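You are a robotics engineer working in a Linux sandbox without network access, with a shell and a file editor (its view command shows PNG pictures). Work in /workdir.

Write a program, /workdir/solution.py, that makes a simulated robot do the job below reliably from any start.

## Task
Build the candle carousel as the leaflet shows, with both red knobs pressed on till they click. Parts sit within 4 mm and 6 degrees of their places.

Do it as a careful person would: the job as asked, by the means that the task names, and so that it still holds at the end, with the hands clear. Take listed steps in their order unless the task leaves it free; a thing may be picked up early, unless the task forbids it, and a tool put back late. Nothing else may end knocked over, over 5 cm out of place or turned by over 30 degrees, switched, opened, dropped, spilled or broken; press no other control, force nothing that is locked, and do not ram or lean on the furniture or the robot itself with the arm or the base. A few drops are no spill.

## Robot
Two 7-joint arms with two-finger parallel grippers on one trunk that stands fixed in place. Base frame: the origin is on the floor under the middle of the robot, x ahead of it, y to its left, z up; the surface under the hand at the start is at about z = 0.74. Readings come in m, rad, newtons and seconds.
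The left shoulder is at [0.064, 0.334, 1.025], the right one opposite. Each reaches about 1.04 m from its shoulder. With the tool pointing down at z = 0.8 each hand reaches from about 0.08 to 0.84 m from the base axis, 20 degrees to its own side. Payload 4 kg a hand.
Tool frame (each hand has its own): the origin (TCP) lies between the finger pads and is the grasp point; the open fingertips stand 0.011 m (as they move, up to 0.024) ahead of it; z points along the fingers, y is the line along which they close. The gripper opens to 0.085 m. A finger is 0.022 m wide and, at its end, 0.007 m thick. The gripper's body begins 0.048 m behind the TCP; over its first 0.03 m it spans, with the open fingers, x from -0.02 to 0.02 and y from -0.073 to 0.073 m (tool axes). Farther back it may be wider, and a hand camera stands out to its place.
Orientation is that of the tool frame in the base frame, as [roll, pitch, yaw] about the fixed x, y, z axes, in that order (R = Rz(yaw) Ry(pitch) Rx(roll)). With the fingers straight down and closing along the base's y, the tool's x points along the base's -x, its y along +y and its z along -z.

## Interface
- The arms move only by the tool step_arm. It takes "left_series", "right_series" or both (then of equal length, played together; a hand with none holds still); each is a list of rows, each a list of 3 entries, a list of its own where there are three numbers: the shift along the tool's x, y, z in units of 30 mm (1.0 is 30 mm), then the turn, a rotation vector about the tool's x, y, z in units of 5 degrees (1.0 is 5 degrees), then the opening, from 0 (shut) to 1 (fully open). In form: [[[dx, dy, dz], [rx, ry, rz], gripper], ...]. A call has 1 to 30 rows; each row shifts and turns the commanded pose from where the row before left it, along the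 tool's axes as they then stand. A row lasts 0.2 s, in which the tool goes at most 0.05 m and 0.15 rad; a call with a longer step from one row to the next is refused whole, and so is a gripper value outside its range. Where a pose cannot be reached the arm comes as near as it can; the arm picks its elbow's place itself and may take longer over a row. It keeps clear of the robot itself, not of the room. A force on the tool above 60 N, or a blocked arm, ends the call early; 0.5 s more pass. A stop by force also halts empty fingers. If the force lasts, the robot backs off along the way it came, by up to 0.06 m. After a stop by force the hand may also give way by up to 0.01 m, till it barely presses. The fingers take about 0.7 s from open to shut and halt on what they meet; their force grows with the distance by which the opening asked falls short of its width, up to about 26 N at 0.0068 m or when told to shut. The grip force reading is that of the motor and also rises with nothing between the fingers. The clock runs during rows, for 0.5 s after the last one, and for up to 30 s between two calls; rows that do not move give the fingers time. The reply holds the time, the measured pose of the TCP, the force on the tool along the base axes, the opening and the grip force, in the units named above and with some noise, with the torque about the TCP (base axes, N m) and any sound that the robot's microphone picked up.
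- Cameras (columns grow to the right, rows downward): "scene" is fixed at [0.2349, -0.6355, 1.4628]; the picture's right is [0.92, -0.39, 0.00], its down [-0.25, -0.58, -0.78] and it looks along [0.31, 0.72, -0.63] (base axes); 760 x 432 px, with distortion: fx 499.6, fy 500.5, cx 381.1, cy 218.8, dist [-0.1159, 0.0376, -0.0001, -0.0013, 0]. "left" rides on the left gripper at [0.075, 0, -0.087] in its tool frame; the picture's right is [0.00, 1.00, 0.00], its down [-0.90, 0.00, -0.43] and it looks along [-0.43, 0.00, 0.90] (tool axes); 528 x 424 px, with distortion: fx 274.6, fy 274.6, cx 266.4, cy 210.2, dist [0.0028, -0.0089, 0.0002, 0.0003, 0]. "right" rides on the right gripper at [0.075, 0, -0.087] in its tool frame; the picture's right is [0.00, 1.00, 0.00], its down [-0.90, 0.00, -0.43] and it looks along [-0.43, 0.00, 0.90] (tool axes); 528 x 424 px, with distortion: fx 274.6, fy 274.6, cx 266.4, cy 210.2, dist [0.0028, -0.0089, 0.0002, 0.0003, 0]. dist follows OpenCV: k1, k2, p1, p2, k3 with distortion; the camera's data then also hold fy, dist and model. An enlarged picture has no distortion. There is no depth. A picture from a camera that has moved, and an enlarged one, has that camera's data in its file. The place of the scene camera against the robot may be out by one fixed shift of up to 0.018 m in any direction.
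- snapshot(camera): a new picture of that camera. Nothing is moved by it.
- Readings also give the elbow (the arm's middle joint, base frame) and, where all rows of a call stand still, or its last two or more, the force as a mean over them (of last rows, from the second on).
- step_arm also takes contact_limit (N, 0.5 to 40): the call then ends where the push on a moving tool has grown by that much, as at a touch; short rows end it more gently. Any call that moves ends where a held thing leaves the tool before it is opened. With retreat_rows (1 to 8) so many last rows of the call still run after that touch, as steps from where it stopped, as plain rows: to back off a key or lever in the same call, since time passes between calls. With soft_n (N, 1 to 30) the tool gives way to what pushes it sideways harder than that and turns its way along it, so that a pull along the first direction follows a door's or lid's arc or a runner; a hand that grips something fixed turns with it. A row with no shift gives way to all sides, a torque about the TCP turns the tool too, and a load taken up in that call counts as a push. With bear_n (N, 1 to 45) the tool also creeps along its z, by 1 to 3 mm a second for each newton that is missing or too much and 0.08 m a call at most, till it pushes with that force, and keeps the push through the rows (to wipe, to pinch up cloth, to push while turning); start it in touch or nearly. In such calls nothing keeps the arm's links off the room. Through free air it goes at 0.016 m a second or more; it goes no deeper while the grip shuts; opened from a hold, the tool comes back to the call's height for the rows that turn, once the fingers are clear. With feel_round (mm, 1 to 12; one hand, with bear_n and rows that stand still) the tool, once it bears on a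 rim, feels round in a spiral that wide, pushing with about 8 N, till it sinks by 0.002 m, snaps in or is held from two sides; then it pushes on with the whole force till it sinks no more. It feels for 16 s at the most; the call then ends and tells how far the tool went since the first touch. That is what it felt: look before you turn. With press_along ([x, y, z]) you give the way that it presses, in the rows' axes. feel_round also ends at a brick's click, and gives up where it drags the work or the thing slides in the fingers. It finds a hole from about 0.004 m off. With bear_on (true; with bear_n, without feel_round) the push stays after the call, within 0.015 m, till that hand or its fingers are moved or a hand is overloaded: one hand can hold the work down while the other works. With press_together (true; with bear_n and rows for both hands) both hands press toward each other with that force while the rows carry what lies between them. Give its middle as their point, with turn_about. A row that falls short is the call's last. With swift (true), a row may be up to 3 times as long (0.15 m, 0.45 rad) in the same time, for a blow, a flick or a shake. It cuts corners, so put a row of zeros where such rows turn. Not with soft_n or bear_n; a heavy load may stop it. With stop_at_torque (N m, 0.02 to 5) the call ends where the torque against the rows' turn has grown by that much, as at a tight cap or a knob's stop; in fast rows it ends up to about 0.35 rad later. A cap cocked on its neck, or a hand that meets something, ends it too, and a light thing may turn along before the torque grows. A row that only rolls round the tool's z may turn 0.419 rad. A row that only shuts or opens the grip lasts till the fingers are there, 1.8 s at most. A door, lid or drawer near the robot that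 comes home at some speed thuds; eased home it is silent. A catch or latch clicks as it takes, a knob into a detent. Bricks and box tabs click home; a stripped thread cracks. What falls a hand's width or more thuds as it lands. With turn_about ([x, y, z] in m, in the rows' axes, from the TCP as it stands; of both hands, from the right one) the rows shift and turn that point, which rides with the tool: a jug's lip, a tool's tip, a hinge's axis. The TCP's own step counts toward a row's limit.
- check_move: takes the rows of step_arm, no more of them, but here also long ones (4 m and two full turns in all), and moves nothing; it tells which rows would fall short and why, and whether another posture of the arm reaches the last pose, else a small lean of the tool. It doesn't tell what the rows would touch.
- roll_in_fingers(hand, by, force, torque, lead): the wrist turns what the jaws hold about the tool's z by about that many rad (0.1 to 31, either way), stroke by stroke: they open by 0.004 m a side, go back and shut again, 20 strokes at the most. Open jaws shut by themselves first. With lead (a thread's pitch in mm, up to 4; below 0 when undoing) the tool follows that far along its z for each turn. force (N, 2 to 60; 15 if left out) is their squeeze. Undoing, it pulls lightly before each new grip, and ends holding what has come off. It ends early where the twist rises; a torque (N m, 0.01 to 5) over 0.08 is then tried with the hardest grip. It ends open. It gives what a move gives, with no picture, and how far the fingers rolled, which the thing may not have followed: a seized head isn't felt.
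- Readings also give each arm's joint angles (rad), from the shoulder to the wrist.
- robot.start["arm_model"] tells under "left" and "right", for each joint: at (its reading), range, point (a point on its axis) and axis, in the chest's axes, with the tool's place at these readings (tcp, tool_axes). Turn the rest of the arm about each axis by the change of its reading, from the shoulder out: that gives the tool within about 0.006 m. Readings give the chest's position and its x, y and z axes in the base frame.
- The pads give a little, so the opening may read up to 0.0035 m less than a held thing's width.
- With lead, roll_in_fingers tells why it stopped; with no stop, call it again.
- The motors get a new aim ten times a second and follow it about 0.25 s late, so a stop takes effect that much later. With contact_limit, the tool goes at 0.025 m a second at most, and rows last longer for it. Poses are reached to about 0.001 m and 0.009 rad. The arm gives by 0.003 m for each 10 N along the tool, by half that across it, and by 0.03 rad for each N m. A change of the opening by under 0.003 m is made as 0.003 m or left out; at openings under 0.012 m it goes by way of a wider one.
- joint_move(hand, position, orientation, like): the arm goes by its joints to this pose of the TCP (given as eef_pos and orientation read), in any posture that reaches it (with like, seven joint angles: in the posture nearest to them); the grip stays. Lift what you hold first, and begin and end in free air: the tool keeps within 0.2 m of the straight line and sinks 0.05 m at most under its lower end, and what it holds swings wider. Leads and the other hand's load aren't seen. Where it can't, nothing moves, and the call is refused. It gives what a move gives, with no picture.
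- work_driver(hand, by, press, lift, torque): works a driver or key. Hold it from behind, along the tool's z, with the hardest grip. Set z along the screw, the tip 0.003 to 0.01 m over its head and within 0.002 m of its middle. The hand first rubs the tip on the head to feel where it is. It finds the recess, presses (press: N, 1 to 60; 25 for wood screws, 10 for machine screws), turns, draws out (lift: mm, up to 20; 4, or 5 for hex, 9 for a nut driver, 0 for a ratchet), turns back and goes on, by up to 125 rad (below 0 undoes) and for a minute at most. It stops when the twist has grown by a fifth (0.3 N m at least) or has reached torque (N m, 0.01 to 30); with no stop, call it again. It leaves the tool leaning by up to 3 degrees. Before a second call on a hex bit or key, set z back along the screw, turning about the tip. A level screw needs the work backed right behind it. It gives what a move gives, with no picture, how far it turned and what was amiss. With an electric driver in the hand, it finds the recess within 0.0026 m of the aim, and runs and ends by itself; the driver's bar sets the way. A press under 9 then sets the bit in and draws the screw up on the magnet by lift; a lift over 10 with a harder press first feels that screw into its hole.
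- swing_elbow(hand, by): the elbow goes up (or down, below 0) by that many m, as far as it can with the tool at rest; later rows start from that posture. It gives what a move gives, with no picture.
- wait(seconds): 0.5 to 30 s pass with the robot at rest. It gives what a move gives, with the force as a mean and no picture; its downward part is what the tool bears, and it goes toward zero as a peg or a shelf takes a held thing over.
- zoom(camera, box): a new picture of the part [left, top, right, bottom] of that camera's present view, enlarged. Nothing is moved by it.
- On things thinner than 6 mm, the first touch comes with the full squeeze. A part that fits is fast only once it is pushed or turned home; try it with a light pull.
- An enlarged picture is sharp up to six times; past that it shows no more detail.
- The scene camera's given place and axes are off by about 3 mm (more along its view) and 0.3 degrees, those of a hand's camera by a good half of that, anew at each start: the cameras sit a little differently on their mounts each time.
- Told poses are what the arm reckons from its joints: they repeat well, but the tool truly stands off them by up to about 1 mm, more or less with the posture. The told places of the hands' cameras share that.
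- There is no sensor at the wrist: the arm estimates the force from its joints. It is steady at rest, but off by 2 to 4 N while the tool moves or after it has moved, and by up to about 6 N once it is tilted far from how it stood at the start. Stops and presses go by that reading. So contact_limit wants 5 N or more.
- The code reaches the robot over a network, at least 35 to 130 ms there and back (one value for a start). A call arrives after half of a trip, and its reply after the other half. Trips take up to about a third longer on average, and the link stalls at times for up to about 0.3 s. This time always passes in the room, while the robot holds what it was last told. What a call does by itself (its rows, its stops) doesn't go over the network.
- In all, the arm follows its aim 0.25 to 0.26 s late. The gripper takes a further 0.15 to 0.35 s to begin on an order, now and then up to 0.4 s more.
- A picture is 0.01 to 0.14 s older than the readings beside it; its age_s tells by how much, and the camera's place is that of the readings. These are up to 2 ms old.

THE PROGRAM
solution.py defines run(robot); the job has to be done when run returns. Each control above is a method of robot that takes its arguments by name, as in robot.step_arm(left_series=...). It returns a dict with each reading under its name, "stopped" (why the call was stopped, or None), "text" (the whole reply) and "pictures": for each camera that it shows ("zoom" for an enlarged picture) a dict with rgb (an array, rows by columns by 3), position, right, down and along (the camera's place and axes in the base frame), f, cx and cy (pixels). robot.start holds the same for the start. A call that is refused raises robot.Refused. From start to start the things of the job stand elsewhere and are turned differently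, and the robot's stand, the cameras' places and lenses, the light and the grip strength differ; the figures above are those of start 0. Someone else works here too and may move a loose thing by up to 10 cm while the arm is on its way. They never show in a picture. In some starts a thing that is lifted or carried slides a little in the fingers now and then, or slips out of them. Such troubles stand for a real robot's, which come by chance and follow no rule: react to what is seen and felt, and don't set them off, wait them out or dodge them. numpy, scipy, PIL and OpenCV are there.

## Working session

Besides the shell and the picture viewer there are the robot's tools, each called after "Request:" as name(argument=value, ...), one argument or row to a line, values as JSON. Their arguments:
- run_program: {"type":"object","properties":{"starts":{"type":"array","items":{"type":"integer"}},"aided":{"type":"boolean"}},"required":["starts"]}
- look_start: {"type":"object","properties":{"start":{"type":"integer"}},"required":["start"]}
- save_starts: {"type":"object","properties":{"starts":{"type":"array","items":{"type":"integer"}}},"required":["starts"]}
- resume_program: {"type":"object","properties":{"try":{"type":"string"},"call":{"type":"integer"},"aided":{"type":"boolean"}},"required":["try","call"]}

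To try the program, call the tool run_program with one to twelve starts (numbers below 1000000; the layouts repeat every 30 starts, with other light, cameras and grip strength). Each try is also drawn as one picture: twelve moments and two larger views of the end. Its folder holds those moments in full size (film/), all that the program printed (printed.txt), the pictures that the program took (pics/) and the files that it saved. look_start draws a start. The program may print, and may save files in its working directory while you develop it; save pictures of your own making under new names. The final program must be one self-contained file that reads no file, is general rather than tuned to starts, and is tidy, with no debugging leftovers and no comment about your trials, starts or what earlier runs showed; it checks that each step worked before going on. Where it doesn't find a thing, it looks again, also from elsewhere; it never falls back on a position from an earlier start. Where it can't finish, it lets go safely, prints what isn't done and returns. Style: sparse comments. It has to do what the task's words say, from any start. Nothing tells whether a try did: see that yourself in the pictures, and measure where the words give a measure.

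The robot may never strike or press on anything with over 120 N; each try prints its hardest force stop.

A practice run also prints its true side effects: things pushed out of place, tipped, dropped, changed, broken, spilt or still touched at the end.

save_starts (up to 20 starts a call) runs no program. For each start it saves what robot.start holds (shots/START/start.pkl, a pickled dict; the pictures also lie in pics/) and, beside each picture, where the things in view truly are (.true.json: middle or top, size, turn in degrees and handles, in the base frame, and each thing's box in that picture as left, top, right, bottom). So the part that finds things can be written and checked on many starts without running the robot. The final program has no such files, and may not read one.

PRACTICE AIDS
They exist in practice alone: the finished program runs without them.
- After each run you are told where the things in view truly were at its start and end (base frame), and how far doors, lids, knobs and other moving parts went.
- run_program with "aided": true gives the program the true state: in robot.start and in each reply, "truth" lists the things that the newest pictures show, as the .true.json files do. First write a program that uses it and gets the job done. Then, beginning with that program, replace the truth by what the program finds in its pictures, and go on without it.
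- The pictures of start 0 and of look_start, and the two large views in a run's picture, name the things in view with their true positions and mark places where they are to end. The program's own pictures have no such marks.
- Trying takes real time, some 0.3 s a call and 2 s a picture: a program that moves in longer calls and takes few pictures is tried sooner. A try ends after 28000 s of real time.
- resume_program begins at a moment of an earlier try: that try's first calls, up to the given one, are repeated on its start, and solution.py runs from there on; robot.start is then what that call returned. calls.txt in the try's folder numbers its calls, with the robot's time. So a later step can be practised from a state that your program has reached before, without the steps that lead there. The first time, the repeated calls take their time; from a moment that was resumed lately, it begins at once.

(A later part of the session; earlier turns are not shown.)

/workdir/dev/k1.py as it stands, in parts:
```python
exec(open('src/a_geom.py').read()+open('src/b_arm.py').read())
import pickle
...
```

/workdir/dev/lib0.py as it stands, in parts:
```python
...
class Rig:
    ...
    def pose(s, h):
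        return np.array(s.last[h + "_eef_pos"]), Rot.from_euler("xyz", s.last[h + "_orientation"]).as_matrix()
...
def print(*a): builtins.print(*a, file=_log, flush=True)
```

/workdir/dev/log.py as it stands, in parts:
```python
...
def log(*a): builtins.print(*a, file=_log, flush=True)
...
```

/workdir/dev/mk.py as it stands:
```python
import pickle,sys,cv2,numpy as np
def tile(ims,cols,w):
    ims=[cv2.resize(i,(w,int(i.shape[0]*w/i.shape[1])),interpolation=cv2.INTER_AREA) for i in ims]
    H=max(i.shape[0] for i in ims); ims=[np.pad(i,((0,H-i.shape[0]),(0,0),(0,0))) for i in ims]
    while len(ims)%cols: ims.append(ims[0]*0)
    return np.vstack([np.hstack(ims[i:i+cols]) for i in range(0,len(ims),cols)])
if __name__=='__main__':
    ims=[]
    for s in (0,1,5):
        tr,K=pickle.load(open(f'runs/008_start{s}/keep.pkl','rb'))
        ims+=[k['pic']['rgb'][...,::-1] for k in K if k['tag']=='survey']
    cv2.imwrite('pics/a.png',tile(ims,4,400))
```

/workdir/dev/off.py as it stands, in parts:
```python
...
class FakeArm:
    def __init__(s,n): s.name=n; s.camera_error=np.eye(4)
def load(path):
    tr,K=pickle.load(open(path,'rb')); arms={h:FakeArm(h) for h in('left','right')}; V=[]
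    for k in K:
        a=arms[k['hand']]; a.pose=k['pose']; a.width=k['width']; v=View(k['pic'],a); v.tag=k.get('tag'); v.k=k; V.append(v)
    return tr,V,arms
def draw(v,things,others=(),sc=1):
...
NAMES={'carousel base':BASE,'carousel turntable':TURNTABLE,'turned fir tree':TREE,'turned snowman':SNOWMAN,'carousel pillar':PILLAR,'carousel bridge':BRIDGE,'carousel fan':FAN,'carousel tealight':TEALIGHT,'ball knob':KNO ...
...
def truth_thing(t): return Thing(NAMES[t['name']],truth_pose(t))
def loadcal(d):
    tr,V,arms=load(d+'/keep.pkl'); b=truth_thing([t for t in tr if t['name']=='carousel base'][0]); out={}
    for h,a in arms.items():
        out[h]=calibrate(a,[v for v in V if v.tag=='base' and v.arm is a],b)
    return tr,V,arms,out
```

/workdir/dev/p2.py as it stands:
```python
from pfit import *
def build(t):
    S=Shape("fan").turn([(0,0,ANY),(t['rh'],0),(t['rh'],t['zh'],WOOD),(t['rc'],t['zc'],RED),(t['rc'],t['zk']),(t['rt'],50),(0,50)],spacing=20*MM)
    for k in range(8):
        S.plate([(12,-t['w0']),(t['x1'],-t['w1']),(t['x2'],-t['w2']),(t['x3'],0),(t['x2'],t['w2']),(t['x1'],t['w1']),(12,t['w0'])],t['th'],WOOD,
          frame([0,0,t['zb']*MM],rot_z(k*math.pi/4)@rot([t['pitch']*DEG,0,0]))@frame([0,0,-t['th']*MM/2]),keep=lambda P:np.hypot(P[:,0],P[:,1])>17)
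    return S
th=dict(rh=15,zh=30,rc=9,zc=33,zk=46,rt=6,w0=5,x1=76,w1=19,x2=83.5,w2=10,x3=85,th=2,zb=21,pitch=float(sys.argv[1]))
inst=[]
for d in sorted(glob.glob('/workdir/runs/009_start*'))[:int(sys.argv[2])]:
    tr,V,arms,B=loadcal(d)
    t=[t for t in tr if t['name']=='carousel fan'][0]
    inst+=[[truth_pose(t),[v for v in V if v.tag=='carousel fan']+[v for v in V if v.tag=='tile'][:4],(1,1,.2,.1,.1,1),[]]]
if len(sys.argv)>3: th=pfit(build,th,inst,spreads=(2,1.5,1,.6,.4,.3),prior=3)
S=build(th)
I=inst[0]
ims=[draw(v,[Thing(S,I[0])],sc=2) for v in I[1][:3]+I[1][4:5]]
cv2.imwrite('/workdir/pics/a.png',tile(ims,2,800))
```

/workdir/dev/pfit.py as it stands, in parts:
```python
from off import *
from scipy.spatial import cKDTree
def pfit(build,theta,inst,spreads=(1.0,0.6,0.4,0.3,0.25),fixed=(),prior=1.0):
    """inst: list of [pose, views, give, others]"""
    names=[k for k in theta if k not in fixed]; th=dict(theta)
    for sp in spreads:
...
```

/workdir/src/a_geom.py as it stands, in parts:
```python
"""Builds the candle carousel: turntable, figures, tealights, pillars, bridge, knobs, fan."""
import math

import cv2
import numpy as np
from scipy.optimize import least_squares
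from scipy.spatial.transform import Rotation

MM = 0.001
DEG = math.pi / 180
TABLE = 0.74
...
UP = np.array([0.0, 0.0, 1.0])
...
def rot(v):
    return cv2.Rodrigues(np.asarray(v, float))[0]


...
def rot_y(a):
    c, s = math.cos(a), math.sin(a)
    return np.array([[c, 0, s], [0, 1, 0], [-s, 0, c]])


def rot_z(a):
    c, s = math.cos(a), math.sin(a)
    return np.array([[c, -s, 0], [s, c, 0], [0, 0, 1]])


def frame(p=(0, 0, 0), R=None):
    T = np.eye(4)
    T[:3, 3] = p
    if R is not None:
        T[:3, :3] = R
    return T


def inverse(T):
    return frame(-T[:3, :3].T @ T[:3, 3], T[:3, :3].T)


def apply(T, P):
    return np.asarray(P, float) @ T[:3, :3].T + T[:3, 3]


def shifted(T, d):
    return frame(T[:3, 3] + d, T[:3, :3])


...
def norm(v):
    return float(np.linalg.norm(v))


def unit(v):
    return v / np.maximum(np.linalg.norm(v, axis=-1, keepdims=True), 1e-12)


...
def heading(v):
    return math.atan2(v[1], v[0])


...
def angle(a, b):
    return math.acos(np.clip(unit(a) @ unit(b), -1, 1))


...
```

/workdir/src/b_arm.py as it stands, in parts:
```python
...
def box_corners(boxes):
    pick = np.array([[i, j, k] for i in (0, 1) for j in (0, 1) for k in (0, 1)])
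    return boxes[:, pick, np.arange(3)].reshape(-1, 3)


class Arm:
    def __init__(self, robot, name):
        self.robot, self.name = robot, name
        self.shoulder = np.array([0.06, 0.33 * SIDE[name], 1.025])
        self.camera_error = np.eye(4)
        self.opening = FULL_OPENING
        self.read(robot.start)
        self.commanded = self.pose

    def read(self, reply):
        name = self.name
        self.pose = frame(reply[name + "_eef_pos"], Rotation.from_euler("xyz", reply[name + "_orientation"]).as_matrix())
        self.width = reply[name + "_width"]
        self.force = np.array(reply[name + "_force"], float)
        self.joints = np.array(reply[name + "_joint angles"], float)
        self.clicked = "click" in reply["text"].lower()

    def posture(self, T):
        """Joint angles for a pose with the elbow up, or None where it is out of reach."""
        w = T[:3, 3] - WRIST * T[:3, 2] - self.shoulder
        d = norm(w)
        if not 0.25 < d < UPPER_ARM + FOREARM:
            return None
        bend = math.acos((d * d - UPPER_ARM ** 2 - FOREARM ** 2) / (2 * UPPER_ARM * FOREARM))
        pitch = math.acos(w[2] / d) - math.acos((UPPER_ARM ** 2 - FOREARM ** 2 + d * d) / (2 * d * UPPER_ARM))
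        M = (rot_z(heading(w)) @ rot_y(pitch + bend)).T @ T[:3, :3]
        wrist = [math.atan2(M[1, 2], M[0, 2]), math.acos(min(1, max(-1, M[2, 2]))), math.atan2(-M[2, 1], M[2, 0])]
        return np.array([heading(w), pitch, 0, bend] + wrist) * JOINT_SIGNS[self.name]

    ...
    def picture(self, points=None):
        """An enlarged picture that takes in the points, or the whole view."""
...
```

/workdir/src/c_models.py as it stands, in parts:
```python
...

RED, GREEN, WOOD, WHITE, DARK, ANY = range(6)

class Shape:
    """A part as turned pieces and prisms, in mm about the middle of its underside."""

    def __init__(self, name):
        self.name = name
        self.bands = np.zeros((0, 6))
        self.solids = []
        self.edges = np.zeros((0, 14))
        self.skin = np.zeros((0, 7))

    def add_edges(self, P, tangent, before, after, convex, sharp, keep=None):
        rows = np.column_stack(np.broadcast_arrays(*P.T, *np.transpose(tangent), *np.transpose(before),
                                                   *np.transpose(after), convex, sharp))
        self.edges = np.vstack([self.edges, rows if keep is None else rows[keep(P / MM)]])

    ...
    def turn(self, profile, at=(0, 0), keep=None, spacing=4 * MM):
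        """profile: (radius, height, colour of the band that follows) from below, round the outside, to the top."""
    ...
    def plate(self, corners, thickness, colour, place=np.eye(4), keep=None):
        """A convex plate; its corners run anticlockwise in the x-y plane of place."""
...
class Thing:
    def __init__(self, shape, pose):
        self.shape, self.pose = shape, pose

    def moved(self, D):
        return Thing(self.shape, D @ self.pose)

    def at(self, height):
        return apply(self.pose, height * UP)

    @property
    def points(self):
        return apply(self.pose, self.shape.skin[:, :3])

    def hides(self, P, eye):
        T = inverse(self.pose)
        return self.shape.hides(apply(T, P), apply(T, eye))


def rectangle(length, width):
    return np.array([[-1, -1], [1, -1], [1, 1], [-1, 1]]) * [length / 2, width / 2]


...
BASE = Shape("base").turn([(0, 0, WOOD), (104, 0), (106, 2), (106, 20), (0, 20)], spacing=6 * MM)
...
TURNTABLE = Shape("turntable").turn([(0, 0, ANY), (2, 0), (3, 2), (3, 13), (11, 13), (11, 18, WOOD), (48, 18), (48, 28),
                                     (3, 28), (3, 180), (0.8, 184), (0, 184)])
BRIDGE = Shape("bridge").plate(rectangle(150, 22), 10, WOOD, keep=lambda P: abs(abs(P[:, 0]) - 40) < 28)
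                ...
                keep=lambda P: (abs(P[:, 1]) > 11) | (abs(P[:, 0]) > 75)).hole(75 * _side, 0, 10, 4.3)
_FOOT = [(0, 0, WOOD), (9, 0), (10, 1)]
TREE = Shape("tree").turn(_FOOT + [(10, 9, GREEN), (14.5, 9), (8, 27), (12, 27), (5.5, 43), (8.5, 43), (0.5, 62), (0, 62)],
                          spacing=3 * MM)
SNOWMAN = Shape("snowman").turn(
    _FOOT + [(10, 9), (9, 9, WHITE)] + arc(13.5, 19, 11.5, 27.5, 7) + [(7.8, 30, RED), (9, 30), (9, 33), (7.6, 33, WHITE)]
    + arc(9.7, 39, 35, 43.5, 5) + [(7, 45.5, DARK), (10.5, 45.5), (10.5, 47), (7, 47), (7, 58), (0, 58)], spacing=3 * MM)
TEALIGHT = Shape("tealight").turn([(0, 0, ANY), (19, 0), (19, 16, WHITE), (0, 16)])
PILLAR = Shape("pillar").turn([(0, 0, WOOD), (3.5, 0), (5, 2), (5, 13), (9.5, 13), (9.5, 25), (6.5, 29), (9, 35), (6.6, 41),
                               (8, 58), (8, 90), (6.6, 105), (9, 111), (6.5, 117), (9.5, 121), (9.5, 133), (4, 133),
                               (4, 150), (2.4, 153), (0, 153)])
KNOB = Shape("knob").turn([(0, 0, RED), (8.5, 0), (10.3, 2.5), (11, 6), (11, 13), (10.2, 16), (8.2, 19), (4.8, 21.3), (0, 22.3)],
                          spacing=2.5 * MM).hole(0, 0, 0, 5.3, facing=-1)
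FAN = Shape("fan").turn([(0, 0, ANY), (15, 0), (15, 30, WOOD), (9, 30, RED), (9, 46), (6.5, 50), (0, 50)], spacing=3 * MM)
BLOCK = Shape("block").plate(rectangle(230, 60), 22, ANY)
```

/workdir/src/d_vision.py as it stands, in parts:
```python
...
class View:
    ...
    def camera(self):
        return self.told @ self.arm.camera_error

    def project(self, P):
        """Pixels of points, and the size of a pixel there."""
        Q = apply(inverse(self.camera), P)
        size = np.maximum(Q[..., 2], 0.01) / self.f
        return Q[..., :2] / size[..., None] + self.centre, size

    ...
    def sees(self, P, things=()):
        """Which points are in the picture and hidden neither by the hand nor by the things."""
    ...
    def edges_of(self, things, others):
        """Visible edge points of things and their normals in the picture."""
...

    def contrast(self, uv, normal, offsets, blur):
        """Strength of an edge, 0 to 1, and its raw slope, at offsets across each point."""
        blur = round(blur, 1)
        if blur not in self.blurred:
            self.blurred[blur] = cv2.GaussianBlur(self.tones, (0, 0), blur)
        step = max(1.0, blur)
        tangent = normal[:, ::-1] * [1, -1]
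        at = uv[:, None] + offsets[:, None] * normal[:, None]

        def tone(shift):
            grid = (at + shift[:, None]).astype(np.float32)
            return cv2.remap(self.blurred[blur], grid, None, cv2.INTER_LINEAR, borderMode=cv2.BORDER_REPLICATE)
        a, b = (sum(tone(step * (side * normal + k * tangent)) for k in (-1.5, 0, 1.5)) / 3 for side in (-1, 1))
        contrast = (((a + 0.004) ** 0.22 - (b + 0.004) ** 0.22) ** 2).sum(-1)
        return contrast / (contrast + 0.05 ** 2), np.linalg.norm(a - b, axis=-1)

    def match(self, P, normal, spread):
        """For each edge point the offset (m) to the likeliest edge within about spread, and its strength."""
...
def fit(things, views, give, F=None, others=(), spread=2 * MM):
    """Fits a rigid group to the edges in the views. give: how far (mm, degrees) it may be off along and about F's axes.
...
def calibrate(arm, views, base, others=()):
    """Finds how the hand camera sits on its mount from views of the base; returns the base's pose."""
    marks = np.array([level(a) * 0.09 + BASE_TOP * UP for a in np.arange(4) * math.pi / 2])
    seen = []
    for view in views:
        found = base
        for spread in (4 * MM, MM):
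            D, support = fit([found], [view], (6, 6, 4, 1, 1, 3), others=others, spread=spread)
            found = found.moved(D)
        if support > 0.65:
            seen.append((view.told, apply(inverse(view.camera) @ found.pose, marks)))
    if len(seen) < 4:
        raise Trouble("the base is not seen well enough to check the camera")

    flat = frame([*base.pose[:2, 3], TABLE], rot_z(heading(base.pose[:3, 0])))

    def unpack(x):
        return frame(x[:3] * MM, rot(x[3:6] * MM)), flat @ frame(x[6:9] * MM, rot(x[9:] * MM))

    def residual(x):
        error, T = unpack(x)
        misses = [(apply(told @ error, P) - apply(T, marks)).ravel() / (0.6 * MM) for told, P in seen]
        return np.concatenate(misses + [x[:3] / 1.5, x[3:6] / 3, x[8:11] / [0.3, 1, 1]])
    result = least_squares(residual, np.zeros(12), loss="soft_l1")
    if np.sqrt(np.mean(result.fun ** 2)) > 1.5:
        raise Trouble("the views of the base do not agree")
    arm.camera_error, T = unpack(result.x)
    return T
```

```bash
cd /workdir && python3 - <<'E'
s=open('src/d_vision.py').read()
s=s.replace("x[8:11] / [0.3, 1, 1]])","x[8:11] / [1.0, 2, 2]])")
s=s.replace('''        return self.told @ self.arm.camera_error''','''        return shifted(self.told @ self.arm.camera_error, self.arm.offset)''')
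s=s.replace("apply(inverse(view.camera) @ found.pose, marks)","apply(inverse(view.camera) @ found.pose, marks)")
s=s.replace('''    arm.camera_error, T = unpack(result.x)
    return T''','''    arm.camera_error, T = unpack(result.x)
    arm.adjust(flat[:3, 3] - T[:3, 3])
    return frame(flat[:3, 3], rot_z(heading(T[:3, 0])))''')
s=s.replace('''"""Finds how the hand camera sits on its mount from views of the base; returns the base's pose."""''','''"""Finds from views of the base how the camera sits on its mount and how far the arm misjudges its place."""''')
open('src/d_vision.py','w').write(s)
s=open('src/b_arm.py').read()
s=s.replace("        self.camera_error = np.eye(4)\n","        self.camera_error, self.offset = np.eye(4), np.zeros(3)\n")
s=s.replace('''        self.pose = frame(reply[name + "_eef_pos"], Rotation.from_euler("xyz", reply[name + "_orientation"]).as_matrix())
''','''        axes = Rotation.from_euler("xyz", reply[name + "_orientation"]).as_matrix()
        self.pose = frame(self.offset + reply[name + "_eef_pos"], axes)
''')
s=s.replace('''    def posture(self''','''    def adjust(self, offset):
        self.pose, self.commanded = (shifted(T, offset - self.offset) for T in (self.pose, self.commanded))
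        self.offset = offset

    def posture(self''')
open('src/b_arm.py','w').write(s)
s=open('dev/off.py').read()
s=s.replace("s.camera_error=np.eye(4)","s.camera_error=np.eye(4); s.offset=np.zeros(3)\n    def adjust(s,o): s.offset=o")
open('dev/off.py','w').write(s)
E
cd dev; sed -i "s/zb=21/zb=24/; s/zc=33/zc=31.5/; s/(1,1,.2,.1,.1,1)/(2,2,1,.1,.1,1)/" p2.py; time python3 p2.py 30 7 fit
```

```text
2 sup 0.609 {'rh': 14.88, 'zh': 29.99, 'rc': 8.86, 'zc': 31.91, 'zk': 45.99, 'rt': 5.97, 'w0': 4.26, 'x1': 76.57, 'w1': 19.61, 'x2': 83.23, 'w2': 11.65, 'x3': 84.92, 'th': 1.26, 'zb': 24.07, 'pitch': 27.65}
1.5 sup 0.747 {'rh': 14.85, 'zh': 29.99, 'rc': 8.85, 'zc': 31.96, 'zk': 45.94, 'rt': 5.96, 'w0': 4.11, 'x1': 76.4, 'w1': 19.68, 'x2': 83.05, 'w2': 12.99, 'x3': 84.89, 'th': 0.75, 'zb': 24.18, 'pitch': 26.66}
1 sup 0.806 {'rh': 14.84, 'zh': 30.0, 'rc': 8.85, 'zc': 31.98, 'zk': 45.94, 'rt': 5.94, 'w0': 4.07, 'x1': 76.14, 'w1': 19.64, 'x2': 82.94, 'w2': 13.53, 'x3': 84.9, 'th': 0.39, 'zb': 24.35, 'pitch': 26.16}
0.6 sup 0.852 {'rh': 14.84, 'zh': 30.01, 'rc': 8.84, 'zc': 31.99, 'zk': 45.92, 'rt': 5.94, 'w0': 4.08, 'x1': 76.01, 'w1': 19.6, 'x2': 82.9, 'w2': 13.7, 'x3': 84.92, 'th': 0.22, 'zb': 24.43, 'pitch': 25.91}
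0.4 sup 0.863 {'rh': 14.84, 'zh': 30.0, 'rc': 8.84, 'zc': 31.97, 'zk': 45.89, 'rt': 5.93, 'w0': 4.08, 'x1': 75.95, 'w1': 19.57, 'x2': 82.88, 'w2': 13.77, 'x3': 84.93, 'th': 0.14, 'zb': 24.45, 'pitch': 25.78}
0.3 sup 0.865 {'rh': 14.84, 'zh': 30.0, 'rc': 8.84, 'zc': 31.97, 'zk': 45.87, 'rt': 5.93, 'w0': 4.08, 'x1': 75.92, 'w1': 19.56, 'x2': 82.88, 'w2': 13.8, 'x3': 84.94, 'th': 0.11, 'zb': 24.46, 'pitch': 25.72}
sd [0.04 0.08 0.05 0.1  0.24 0.05 0.03 0.07 0.03 0.05 0.09 0.04 0.04 0.03 0.07]
real	0m37.822s
user	0m36.661s
sys	0m0.738s
```

View /workdir/pics/a.png

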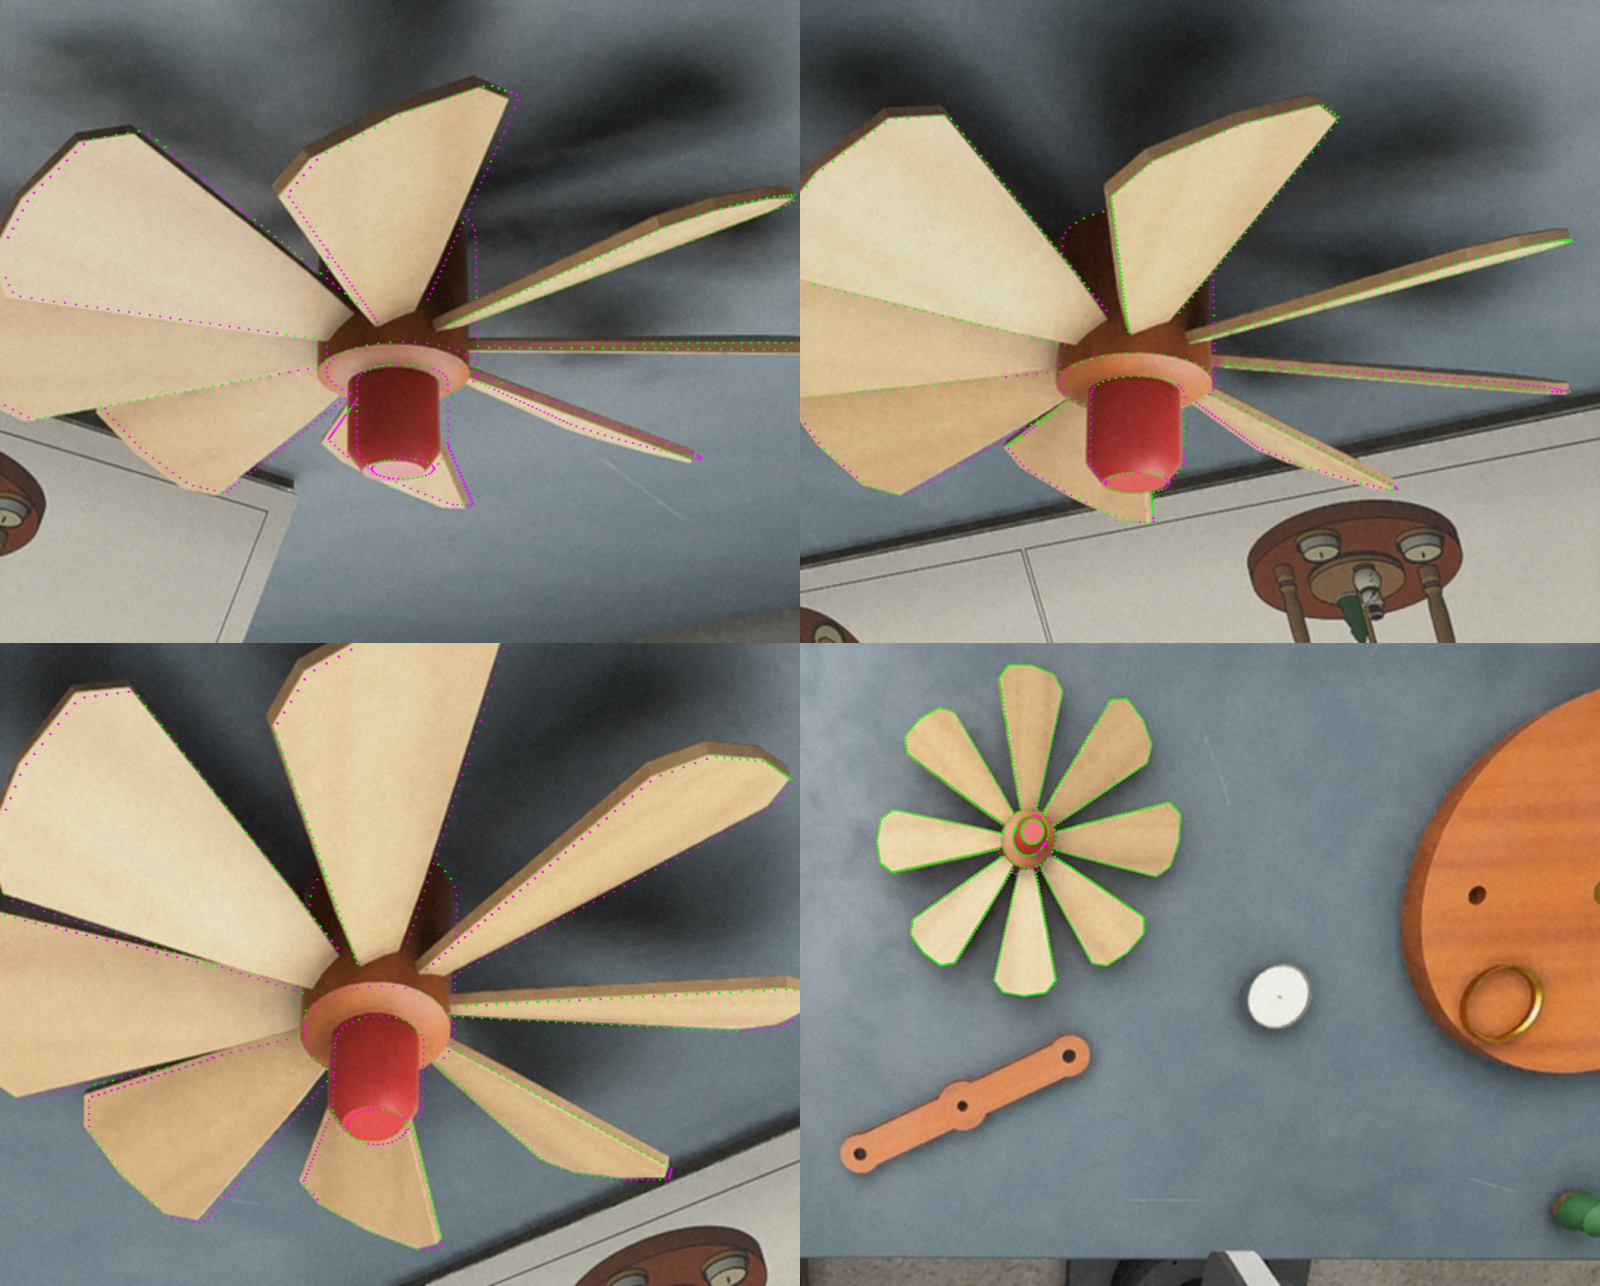

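```bash
cd /workdir && python3 - <<'E'
s=open('src/c_models.py').read()
a=s.index("FAN = ");b=s.index("BLOCK = ")
s=s[:a]+'''FAN = Shape("fan").turn([(0, 0, ANY), (14.9, 0), (14.9, 30, WOOD), (8.9, 32, RED), (8.9, 46), (6, 50), (0, 50)], spacing=3 * MM)
for _blade in range(8):
    FAN.plate([(12, -4.1), (76, -19.6), (83, -13.8), (85, 0), (83, 13.8), (76, 19.6), (12, 4.1)], 2, WOOD,
              frame(24.5 * MM * UP, rot_z(_blade * math.pi / 4) @ rot([25.5 * DEG, 0, 0])) @ frame(-2 * MM * UP),
              keep=lambda P: np.hypot(P[:, 0], P[:, 1]) > 17)
'''+s[b:]
open('src/c_models.py','w').write(s)
E
cd dev; cat > o9.py <<'E'
from off import *
import matplotlib; matplotlib.use('Agg'); import matplotlib.pyplot as plt
D={}
for d in sorted(glob.glob('/workdir/runs/009_start*')):
    tr,V,arms,B=loadcal(d)
    th=[truth_thing(t) for t in tr if t['name'] in NAMES and t['tilt']==0]
    for v in V:
        if v.tag!='survey': continue
        L=np.log(cv2.GaussianBlur(v.rgb.astype(np.float32),(0,0),0.7)+8)
        G=np.mgrid[0.42:0.74:0.01,-0.35:0.58:0.01,0.74:0.75:1].reshape(3,-1).T; G=G[v.sees(G,th)]
        get=lambda P:cv2.remap(L,v.project(P)[0][None].astype(np.float32),None,cv2.INTER_LINEAR)[0]
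        ref=np.median(get(G),0)
        if v is V[0]: print(d[-7:],np.exp(ref)-8,ref[0]-ref[1],ref[2]-ref[1])
        D.setdefault('table',[]).append(get(G[::5])-ref)
        for t in th:
            P=t.points; N=t.shape.skin[:,3:6]@t.pose[:3,:3].T; e=unit(v.camera[:3,3]-P)
            ok=((N*e).sum(1)>0.5); ok[ok]=v.sees(P[ok]+N[ok]*0.0005,th)
            for c in set(t.shape.skin[:,6]):
                m=ok&(t.shape.skin[:,6]==c)
                if m.sum()>3: D.setdefault(t.shape.name+str(int(c)),[]).append((get(P[m])-ref)[::max(1,m.sum()//40)])
ks=['table','base2','turntable2','pillar2','fan2','bridge2','block5','knob0','fan0','tree1','snowman3','snowman4','tealight3','tealight5','turntable5']
f,ax=plt.subplots(4,8,figsize=(20,10))
for i,k in enumerate(ks):
    if k not in D: continue
    X=np.vstack(D[k]); a,b,l=X[:,0]-X[:,1],X[:,2]-X[:,1],X[:,1]
    A=ax[i//8*2,i%8]; A.plot(a,b,'.',ms=1); A.set_xlim(-.8,1.8); A.set_ylim(-1.2,.4); A.set_title(k); A.grid()
    A=ax[i//8*2+1,i%8]; A.plot(a-b,l,'.r',ms=1); A.set_xlim(-.5,2); A.set_ylim(-2,1.2); A.grid()
plt.tight_layout(); plt.savefig('/workdir/pics/a.png',dpi=90)
E
python3 o9.py
```

```text
Traceback (most recent call last):
  File "/workdir/dev/o9.py", line 2, in <module>
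    import matplotlib; matplotlib.use('Agg'); import matplotlib.pyplot as plt
    ^^^^^^^^^^^^^^^^^
ModuleNotFoundError: No module named 'matplotlib'
```

View /workdir/pics/a.png

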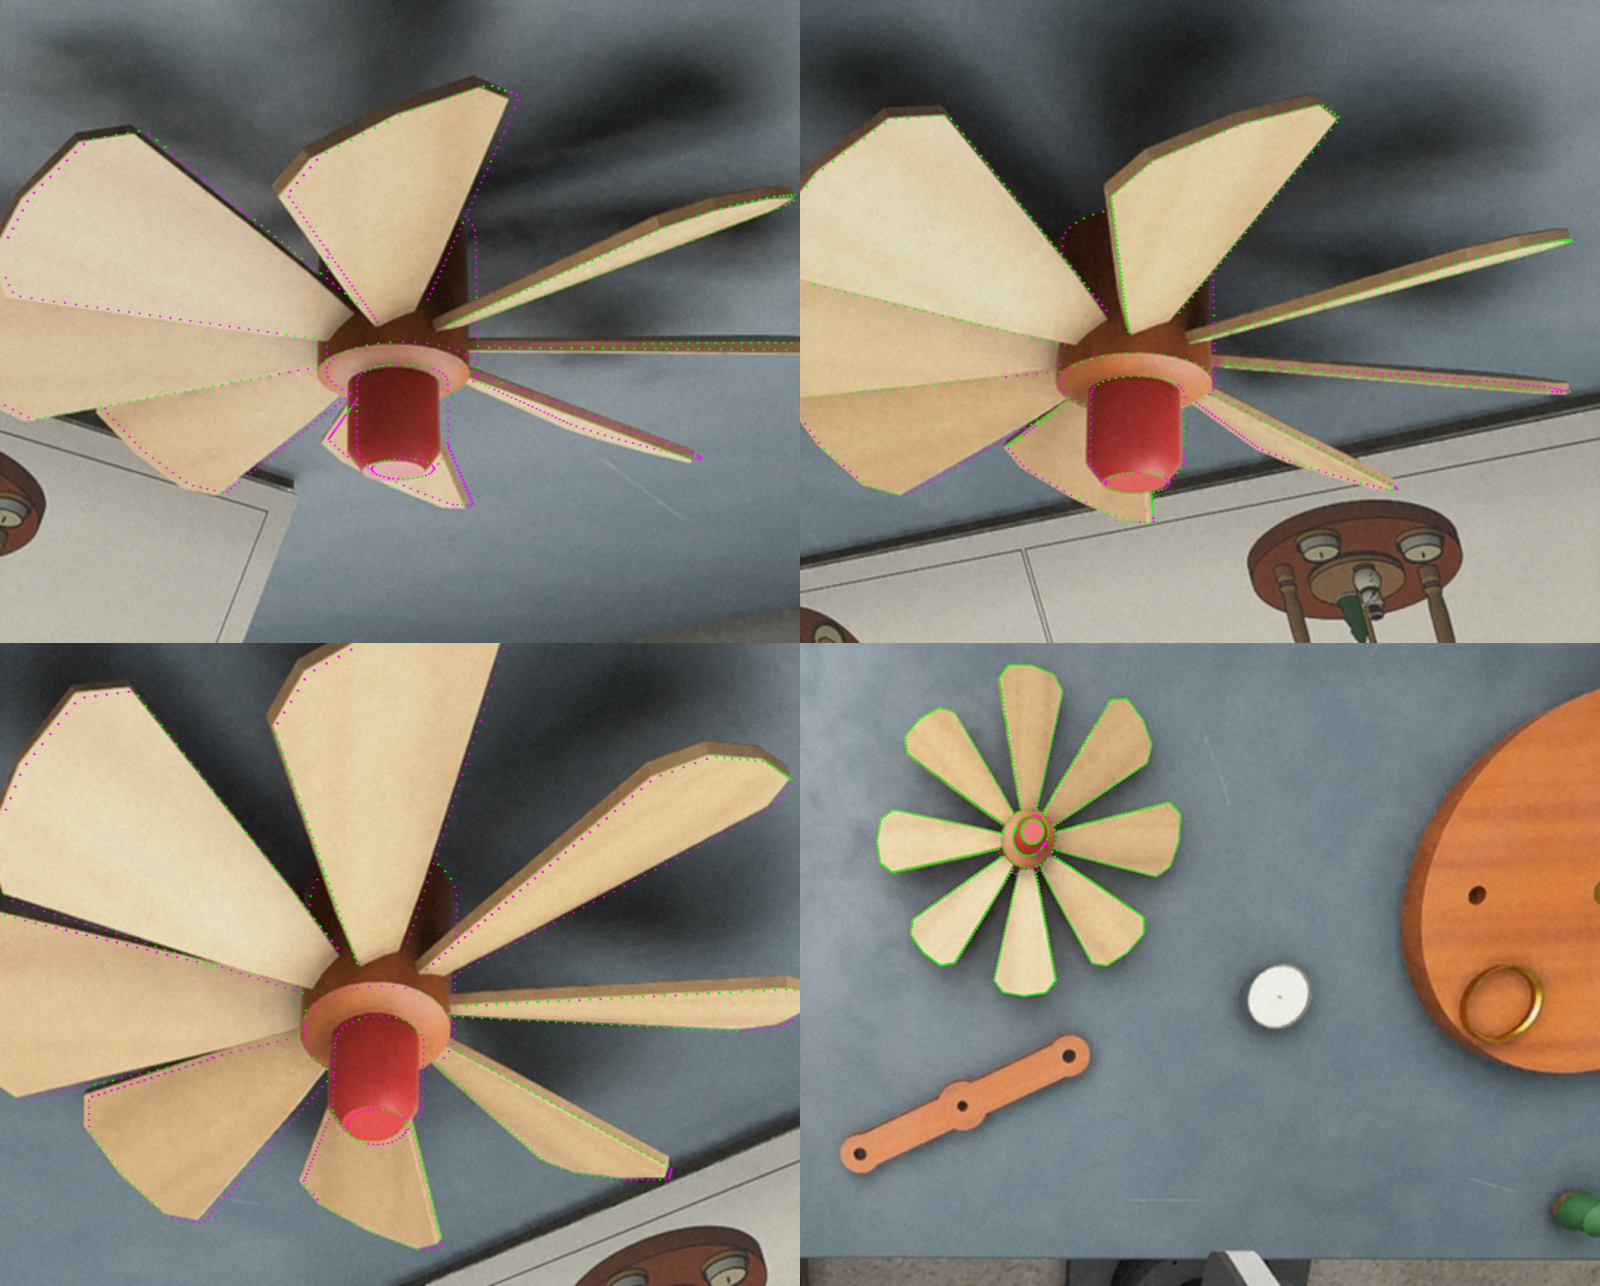

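```bash
cd /workdir/dev; sed -i '/matplotlib/d; /^f,ax=/,$d' o9.py; cat >> o9.py <<'E'
for k in ks:
    if k not in D: continue
    X=np.vstack(D[k]); a,b,l=X[:,0]-X[:,1],X[:,2]-X[:,1],X[:,1]
    print('%-11s'%k,*[n+str(np.percentile(x,[2,10,50,90,98])) for n,x in (('r',a),('b',b),('l',l))])
E
python3 o9.py
```

```text
start10 [122.53 136.17 143.24] -0.09939098 0.047855854
start13 [153.01 164.17 166.03] -0.06701374 0.010739803
start14 [142.06 162.87 175.89] -0.12990999 0.07340431
start16 [137.97 153.19 161.67] -0.09918642 0.05123186
start19 [142.42 158.55 166.79] -0.101845264 0.048297882
_start2 [149.63 170.15 180.47] -0.12240934 0.05631399
_start3 [162.79 169.37 171.11] -0.037835598 0.0097332
_start4 [138.64 157.6  165.11] -0.12163353 0.044308186
_start6 [129.06 146.15 158.43] -0.117518425 0.07666206
_start7 [131.74 142.95 147.11] -0.077180386 0.027155876
_start8 [123.5  135.57 145.8 ] -0.08779907 0.068841934
_start9 [138.84 156.71 168.03] -0.11482048 0.06644964
table       r[-0.05 -0.03  0.    0.03  0.25] b[-0.2  -0.02  0.    0.03  0.05] l[-0.59 -0.26  0.    0.14  0.21]
base2       r[0.32 0.38 0.51 0.6  0.66] b[-0.65 -0.58 -0.42 -0.21 -0.18] l[-1.41 -0.47 -0.01  0.27  0.36]
turntable2  r[0.18 0.22 0.28 0.3  0.37] b[-0.8  -0.38 -0.33 -0.25 -0.21] l[-0.59 -0.22  0.2   0.37  0.44]
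pillar2     r[0.17 0.23 0.29 0.32 0.33] b[-0.41 -0.39 -0.34 -0.23 -0.18] l[-0.66 -0.56  0.01  0.34  0.44]
fan2        r[0.06 0.13 0.23 0.38 0.56] b[-0.41 -0.34 -0.29 -0.21 -0.15] l[-0.34  0.03  0.32  0.43  0.47]
bridge2     r[0.27 0.35 0.47 0.56 0.75] b[-0.63 -0.52 -0.37 -0.24 -0.17] l[-1.26 -0.63  0.06  0.19  0.26]
block5      r[0.1  0.17 0.23 0.26 0.28] b[-0.33 -0.25 -0.21 -0.12 -0.07] l[-0.56 -0.38 -0.13  0.18  0.27]
knob0       r[0.63 0.77 1.03 1.15 1.2 ] b[-0.11 -0.1  -0.07 -0.04 -0.02] l[-1.31 -1.04 -0.69 -0.27 -0.06]
fan0        r[0.34 0.44 0.84 1.12 1.17] b[-0.35 -0.27 -0.12 -0.06 -0.05] l[-1.22 -1.01 -0.35  0.16  0.21]
tree1       r[-0.46 -0.44 -0.39 -0.18 -0.07] b[-0.53 -0.51 -0.47 -0.24 -0.1 ] l[-0.99 -0.76 -0.28 -0.01  0.07]
snowman3    r[0.05 0.1  0.12 0.16 0.2 ] b[-0.15 -0.12 -0.08 -0.04 -0.01] l[-0.41 -0.2   0.37  0.55  0.61]
snowman4    r[0.02 0.05 0.1  0.13 0.16] b[-0.12 -0.09 -0.05 -0.02  0.  ] l[-1.29 -0.96 -0.61 -0.23 -0.06]
tealight3   r[0.05 0.07 0.1  0.12 0.13] b[-0.17 -0.14 -0.08 -0.03  0.02] l[0.19 0.36 0.5  0.61 0.66]
tealight5   r[-0.06 -0.04 -0.01  0.05  0.07] b[-0.07 -0.04  0.    0.03  0.05] l[-0.86 -0.73 -0.53 -0.19  0.03]
```

```bash
cd /workdir && python3 - <<'E'
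s=open('src/c_models.py').read()
s=s.replace("RED, GREEN, WOOD, WHITE, DARK, ANY = range(6)","RED, GREEN, WOOD, WHITE, DARK, ANY, ORANGE, BARE = range(8)")
s=s.replace(".plate(rectangle(230, 60), 22, ANY)",".plate(rectangle(230, 60), 22, WOOD)")
open('src/c_models.py','w').write(s)
s=open('src/d_vision.py').read()
s=s.replace('''    def contrast(self''','''    def sample(self, picture, P):
        uv = np.rint(self.project(P)[0]).astype(int)
        return picture[np.clip(uv[..., 1], 0, len(picture) - 1), np.clip(uv[..., 0], 0, picture.shape[1] - 1)]

    @cached_property
    def logs(self):
        return np.log(cv2.GaussianBlur(self.rgb.astype(np.float32), (0, 0), 0.7) + 8)

    @cached_property
    def colours(self):
        """How much each pixel is of each colour, judged against the table's."""
        R, light, B = np.moveaxis(self.logs - self.arm.table_colour, -1, 0)
        r, b = R - light, B - light
        neutral = expit((r - b - 0.07) / 0.03) * expit((0.38 - r + b) / 0.04)
        maps = {RED: expit((r + b - 0.4) / 0.08),
                GREEN: expit((-r - 0.12) / 0.04) * expit((-b - 0.15) / 0.05),
                WOOD: expit((r - b - 0.27) / 0.04) * expit((-b - 0.1) / 0.03) * expit((r - 0.03) / 0.04) * expit((0.5 - r - b) / 0.08),
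                WHITE: neutral * expit((light - 0.08) / 0.1),
                DARK: neutral * expit((-light - 0.25) / 0.1),
                ANY: 0 * r,
                ORANGE: expit((r - b - 0.75) / 0.08) * expit((0.45 - r - b) / 0.08),
                BARE: expit((0.12 - abs(r) - abs(b)) / 0.02)}
        return np.dstack([maps[colour] for colour in range(8)])

    @cached_property
    def clear(self):
        """Which pixels lie inside the picture and off the hand."""
        mask = np.zeros(self.rgb.shape[:2], np.uint8)
        mask[1:-1, 1:-1] = 1
        for corners in box_corners(self.hand).reshape(-1, 8, 3):
            self.blot(mask, apply(self.tool, corners), 0)
        return mask

    def blot(self, mask, P, value):
        cv2.fillConvexPoly(mask, cv2.convexHull(np.rint(self.project(P)[0]).clip(-9999, 9999).astype(np.int32)), value)

    def contrast(self''')
open('src/d_vision.py','w').write(s)
s=open('src/a_geom.py').read()
s=s.replace("import math\n","import math\nfrom functools import cached_property\n").replace("from scipy.spatial.transform import Rotation\n","from scipy.spatial import cKDTree\nfrom scipy.spatial.transform import Rotation\nfrom scipy.special import expit\n")
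open('src/a_geom.py','w').write(s)
E
cat > src/e_find.py <<'E'


# ---------------------------------------------------------------- finding the parts

def resting(shape, lean, azimuth, spin=0.0):
    """A pose of the shape over the origin in which it touches the table."""
    R = rot_z(azimuth) @ rot_y(lean) @ rot_z(spin)
    return frame((TABLE - (shape.edges[:, :3] @ R[2]).min()) * UP, R)


def rests(shape, fallen):
    """The poses in which a shape may be found: as it is laid out, or as it may lie after a fall."""
    def ring(lean, count, span=360):
        return [resting(shape, lean * DEG, a * DEG) for a in np.arange(count) * span / count]
    if shape in (BRIDGE, BLOCK):
        return ring(0, 30, 180)
    if shape is FAN:
        return ring(0, 8, 45)
    if shape is TURNTABLE:
        return ring(0, 1) + ring(21, 36) + (ring(74, 48) if fallen else [])
    lying = {TREE: [103], SNOWMAN: [90], KNOB: [90], TEALIGHT: [90], PILLAR: [90]}.get(shape, []) if fallen else []
    return ring(0, 1) + [T for lean in lying for T in ring(lean, 36 if shape is PILLAR else 16)]


def likeness(shape, T, shifts, views, known):
    """For each shift of a pose, how well the colours on and around the shape agree with the views."""
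    pick = np.random.default_rng(0).permutation(len(shape.skin))[:260]
    P, N, colour = apply(T, shape.skin[pick, :3]), shape.skin[pick, 3:6] @ T[:3, :3].T, shape.skin[pick, 6].astype(int)
    main = np.bincount(colour[colour != ANY]).argmax()
    sums = np.zeros((2, 2, len(shifts)))
    for view, free in zip(views, known):
        facing = (N * unit(view.camera[:3, 3] - P - shifts[:, None])).sum(-1)
        for side, Q, weight in ((0, P, (colour != ANY) * np.maximum(facing - 0.2, 0)),
                                (1, P + 5 * MM * N, 1.0 * (abs(facing) < 0.45))):
            use = weight.any(0)
            uv = np.rint(view.project(Q[use] + shifts[:, None])[0]).astype(int)
            u, v = uv[..., 0].clip(0, free.shape[1] - 1), uv[..., 1].clip(0, free.shape[0] - 1)
            value = 1 - view.colours[v, u, main] if side else view.colours[v, u, colour[use]]
            weight = weight[:, use] * view.clear[v, u]
            sums[side] += [(weight * np.where(free[v, u], value, 0.5 * value + 0.35 * side)).sum(1), weight.sum(1)]
    on, around = (sums[:, 0] + [[0], [1]]) / (sums[:, 1] + 2)
    return on * (0.6 + 0.4 * around)


def unclaimed(view, things):
    """Which pixels show none of the things."""
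    mask = np.ones(view.rgb.shape[:2], np.uint8)
    for thing in things:
        uv, size = view.project(thing.points)
        for (u, v), radius in zip(np.rint(uv).clip(-9999, 9999).astype(int).tolist(), np.ceil(3.5 * MM / size).tolist()):
            cv2.circle(mask, (u, v), int(radius), 0, -1)
    return mask > 0


def outline_score(things, views, others, spread):
    scores = [np.zeros(1)]
    for view in views:
        P, normal = view.edges_of(things, others)
        if len(P):
            offset, merit = view.match(P, normal, spread)
            scores.append(merit * np.exp(-0.5 * (offset / spread) ** 2))
    return np.concatenate(scores).mean()


def with_spin(thing, views, others, period, step):
    """The thing turned about its axis till its holes and rings lie on those in the views."""
    tries = [Thing(thing.shape, thing.pose @ frame(R=rot_z(a))) for a in np.arange(0, period, step)]
    return max(tries, key=lambda t: outline_score([t], views, others, 2 * MM))


def settle(thing, views, others, spread):
    """Fits a loose thing, leaving it the freedom that its way of resting allows."""
    shape, upright = thing.shape, thing.pose[2, 2] > 0.999
    give = (8, 8, 1, 0.3, 0.3, 6) if upright else (8, 8, 3, 4, 4, 15)
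    support = 0.0
    for spread in (spread, spread / 3):
        D, support = fit([thing], views, give, frame(thing.at(shape.middle)), others, spread)
        thing = thing.moved(D)
    return thing, support


def search(shape, views, others, area, fallen=False, hints=()):
    """The likeliest place of a shape among the other things, and how sure that is (0 to 1)."""
    known = [unclaimed(view, others) for view in views]
    step = 6 * MM if shape in (BASE, BLOCK) else 4 * MM
    grid = np.mgrid[area[0]:area[1]:step, area[2]:area[3]:step, 0:1].reshape(3, -1).T
    candidates, seeds = [], {}
    for T in rests(shape, fallen):
        core = apply(T, shape.middle * UP)
        height = round(core[2], 3)
        if height not in seeds:
            P = grid + height * UP
            votes = sum(view.sample(view.clear, P) * np.array([view.sample(free * view.colours[..., shape.colours].max(-1), P), 0 * P[:, 0] + 1])
                        for view, free in zip(views, known))
            seeds[height] = grid[votes[0] > 0.3 * votes[1] + 0.1]
        shifts = seeds[height] - core * [1, 1, 0]
        if len(shifts):
            scores = likeness(shape, T, shifts, views, known)
            candidates += [(scores[i], shifted(T, shifts[i])) for i in np.argsort(-scores)[:20]]
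    poses = []
    for _, T in sorted(candidates, key=lambda c: -c[0]):
        if len(poses) < 4 and all(norm(apply(T, shape.middle * UP) - apply(S, shape.middle * UP)) > 0.015 or angle(T[:3, 2], S[:3, 2]) > 0.2 for S in poses):
            poses.append(T)
    best = None, 0.0
    for T in list(hints) + poses:
        thing, support = settle(Thing(shape, T), views, others, 4 * MM)
        score = support * likeness(shape, thing.pose, np.zeros((1, 3)), views, known)[0]
        if DEBUG: print("      ", shape.name, thing.pose[:3, 3], round(support, 2), round(score, 2))
        if score > best[1]:
            best = thing, score
    return best
E
python3 - <<'E'
s=open('/workdir/src/c_models.py').read()
s=s.replace('''    def __init__(self, name):
        self.name = name
''','''    def __init__(self, name, middle):
        self.name, self.middle = name, middle * MM
''')
s=s.replace('''    def add_edges(''','''    @property
    def colours(self):
        return [colour for colour in range(ANY) if colour in self.skin[:, 6]]

    def add_edges(''')
for n,m in dict(base=20,turntable=28,bridge=8,tree=22,snowman=19,tealight=16,pillar=75,knob=11,fan=42,block=22).items():
    s=s.replace('Shape("%s")'%n,'Shape("%s", %d)'%(n,m))
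s=s.replace("[(0, 0, WOOD), (9, 0), (10, 1)]","[(0, 0, ANY), (9, 0), (10, 1)]")
open('/workdir/src/c_models.py','w').write(s)
E
cat > dev/o10.py <<'E'
import off
from off import *
off.DEBUG=len(sys.argv)>2
for d in sorted(glob.glob('/workdir/runs/009_start'+sys.argv[1])):
    tr,V,arms=load(d+'/keep.pkl')
    S=[v for v in V if v.tag=='survey']
    G=np.mgrid[0.42:0.74:0.01,-0.33:0.55:0.01,0.74:0.75:1].reshape(3,-1).T
    for a in arms.values():
        a.table_colour=np.median(np.vstack([v.sample(v.logs,G[v.sees(G)]) for v in S if v.arm is a]),0)
    things=[]; out=[]; t0=time.time()
    for shape in (BASE,FAN,BLOCK,TURNTABLE,PILLAR,PILLAR,BRIDGE,TEALIGHT,TEALIGHT,SNOWMAN,TREE,KNOB,KNOB):
        hints=[]
        if shape in (TURNTABLE,PILLAR):
            blk=things[2]
            hints=[frame(apply(blk.pose,[x*MM,0,0.009])) for x in ((-60,60) if shape is TURNTABLE else (-90,-30,30,90))]
        t1=time.time()
        t,score=search(shape,S,things,(0.37,0.77,-0.6,0.7),hints=hints)
        c=[x for x in tr if NAMES.get(x['name']) is shape]
        if t is None: out.append(f'{shape.name} NONE'); continue
        things.append(t)
        mid=t.at((shape.edges[:,2].max())/2)
        e=min([norm((mid-x['centre'])[:2]) for x in c],default=-MM)
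        out.append(f'{shape.name[:4]} {score:.2f} {e*1000:.0f}'+('!!!' if e>0.005 else ''))
    print(d[-7:],' | '.join(out),round(time.time()-t0,1),flush=True)
    cv2.imwrite('/workdir/pics/a.png',tile([draw(v,things,sc=2)[:620] for v in S],2,950))
E
cd dev; python3 o10.py '*'
```

```text
start10 base 0.41 2 | fan 0.61 2 | bloc 0.34 2 | turn 0.31 7!!! | pill 0.46 3 | pill 0.34 2 | brid 0.80 1 | teal 0.73 3 | teal 0.26 1 | snow 0.32 3 | tree 0.67 1 | knob 0.49 3 | knob 0.46 2 18.2
start13 base 0.46 1 | fan 0.42 2 | bloc 0.48 1 | turn 0.46 34!!! | pill 0.48 2 | pill 0.33 2 | brid 0.80 2 | teal 0.15 650!!! | teal 0.12 757!!! | snow 0.17 122!!! | tree 0.48 2 | knob 0.52 1 | knob 0.25 5!!! 18.1
start14 base 0.37 1 | fan 0.63 2 | bloc 0.13 20!!! | turn 0.32 2 | pill 0.26 2 | pill 0.09 17!!! | brid 0.58 3 | teal 0.63 2 | teal 0.58 1 | snow 0.39 2 | tree 0.57 2 | knob 0.47 1 | knob 0.45 0 19.1
start16 base 0.47 1 | fan 0.67 1 | bloc 0.41 1 | turn 0.51 1 | pill 0.49 2 | pill 0.37 3 | brid 0.80 0 | teal 0.60 2 | teal 0.42 2 | snow 0.25 2 | tree 0.67 2 | knob 0.62 1 | knob 0.51 4 21.0
start19 base 0.48 3 | fan 0.54 4 | bloc 0.58 2 | turn 0.61 1 | pill 0.34 1 | pill 0.34 1 | brid 0.76 3 | teal 0.45 2 | teal 0.29 4 | snow 0.26 2 | tree 0.65 1 | knob 0.52 3 | knob 0.48 3 19.2
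_start2 base 0.43 1 | fan 0.39 4 | bloc 0.44 1 | turn 0.56 1 | pill 0.45 1 | pill 0.37 1 | brid 0.79 3 | teal 0.12 544!!! | teal 0.11 714!!! | snow 0.33 1 | tree 0.54 2 | knob 0.68 1 | knob 0.65 3 17.8
_start3 base 0.51 3 | fan 0.49 2 | bloc 0.45 1 | turn 0.33 1 | pill 0.45 2 | pill 0.35 2 | brid 0.74 2 | teal 0.64 3 | teal 0.11 411!!! | snow 0.27 3 | tree 0.64 3 | knob 0.65 2 | knob 0.53 3 16.4
_start4 base 0.40 2 | fan 0.58 2 | bloc 0.50 1 | turn 0.63 2 | pill 0.47 0 | pill 0.41 0 | brid 0.78 2 | teal 0.49 1 | teal 0.09 673!!! | snow 0.12 251!!! | tree 0.66 1 | knob 0.64 2 | knob 0.51 3 19.6
_start6 base 0.35 3 | fan 0.67 3 | bloc 0.28 1 | turn 0.54 1 | pill 0.48 1 | pill 0.41 1 | brid 0.81 3 | teal 0.55 2 | teal 0.50 0 | snow 0.16 699!!! | tree 0.57 1 | knob 0.59 2 | knob 0.59 1 19.6
_start7 base 0.74 1 | fan 0.66 1 | bloc 0.45 63!!! | turn 0.42 14!!! | pill 0.35 1 | pill 0.33 1 | brid 0.75 2 | teal 0.70 1 | teal 0.68 0 | snow 0.29 1 | tree 0.67 1 | knob 0.44 1 | knob 0.43 1 20.3
_start8 base 0.39 4 | fan 0.62 3 | bloc 0.57 1 | turn 0.76 3 | pill 0.46 3 | pill 0.41 2 | brid 0.79 2 | teal 0.66 2 | teal 0.51 4 | snow 0.31 3 | tree 0.66 3 | knob 0.61 2 | knob 0.59 2 21.3
_start9 base 0.38 2 | fan 0.63 3 | bloc 0.37 1 | turn 0.52 1 | pill 0.36 1 | pill 0.38 2 | brid 0.76 0 | teal 0.75 3 | teal 0.55 1 | snow 0.15 623!!! | tree 0.54 1 | knob 0.55 2 | knob 0.40 2 19.5
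```

```bash
cd /workdir/dev; cat >> off.py <<'E'
def refs(S,arms):
    G=np.mgrid[0.42:0.74:0.01,-0.33:0.55:0.01,0.74:0.75:1].reshape(3,-1).T
    for a in arms.values():
        a.table_colour=np.median(np.vstack([v.sample(v.logs,G[v.sees(G)]) for v in S if v.arm is a]),0)
PAL=np.array([[0,0,255],[0,255,0],[0,140,200],[255,255,255],[255,0,200],[0,0,0],[0,0,0],[90,40,0]])
def classes(v): return np.clip(v.colours@PAL,0,255).astype(np.uint8)
E
cat > o2.py <<'E'
from off import *
ims=[]
for s in (13,4,6):
    tr,V,arms=load(f'/workdir/runs/009_start{s}/keep.pkl')
    S=[v for v in V if v.tag=='survey']; refs(S,arms)
    ims+=[v.rgb[:290,:,::-1] for v in S]+[classes(v)[:290] for v in S]
cv2.imwrite('/workdir/pics/a.png',tile(ims,4,480))
E
python3 o2.py
```

```text
(no output)
```

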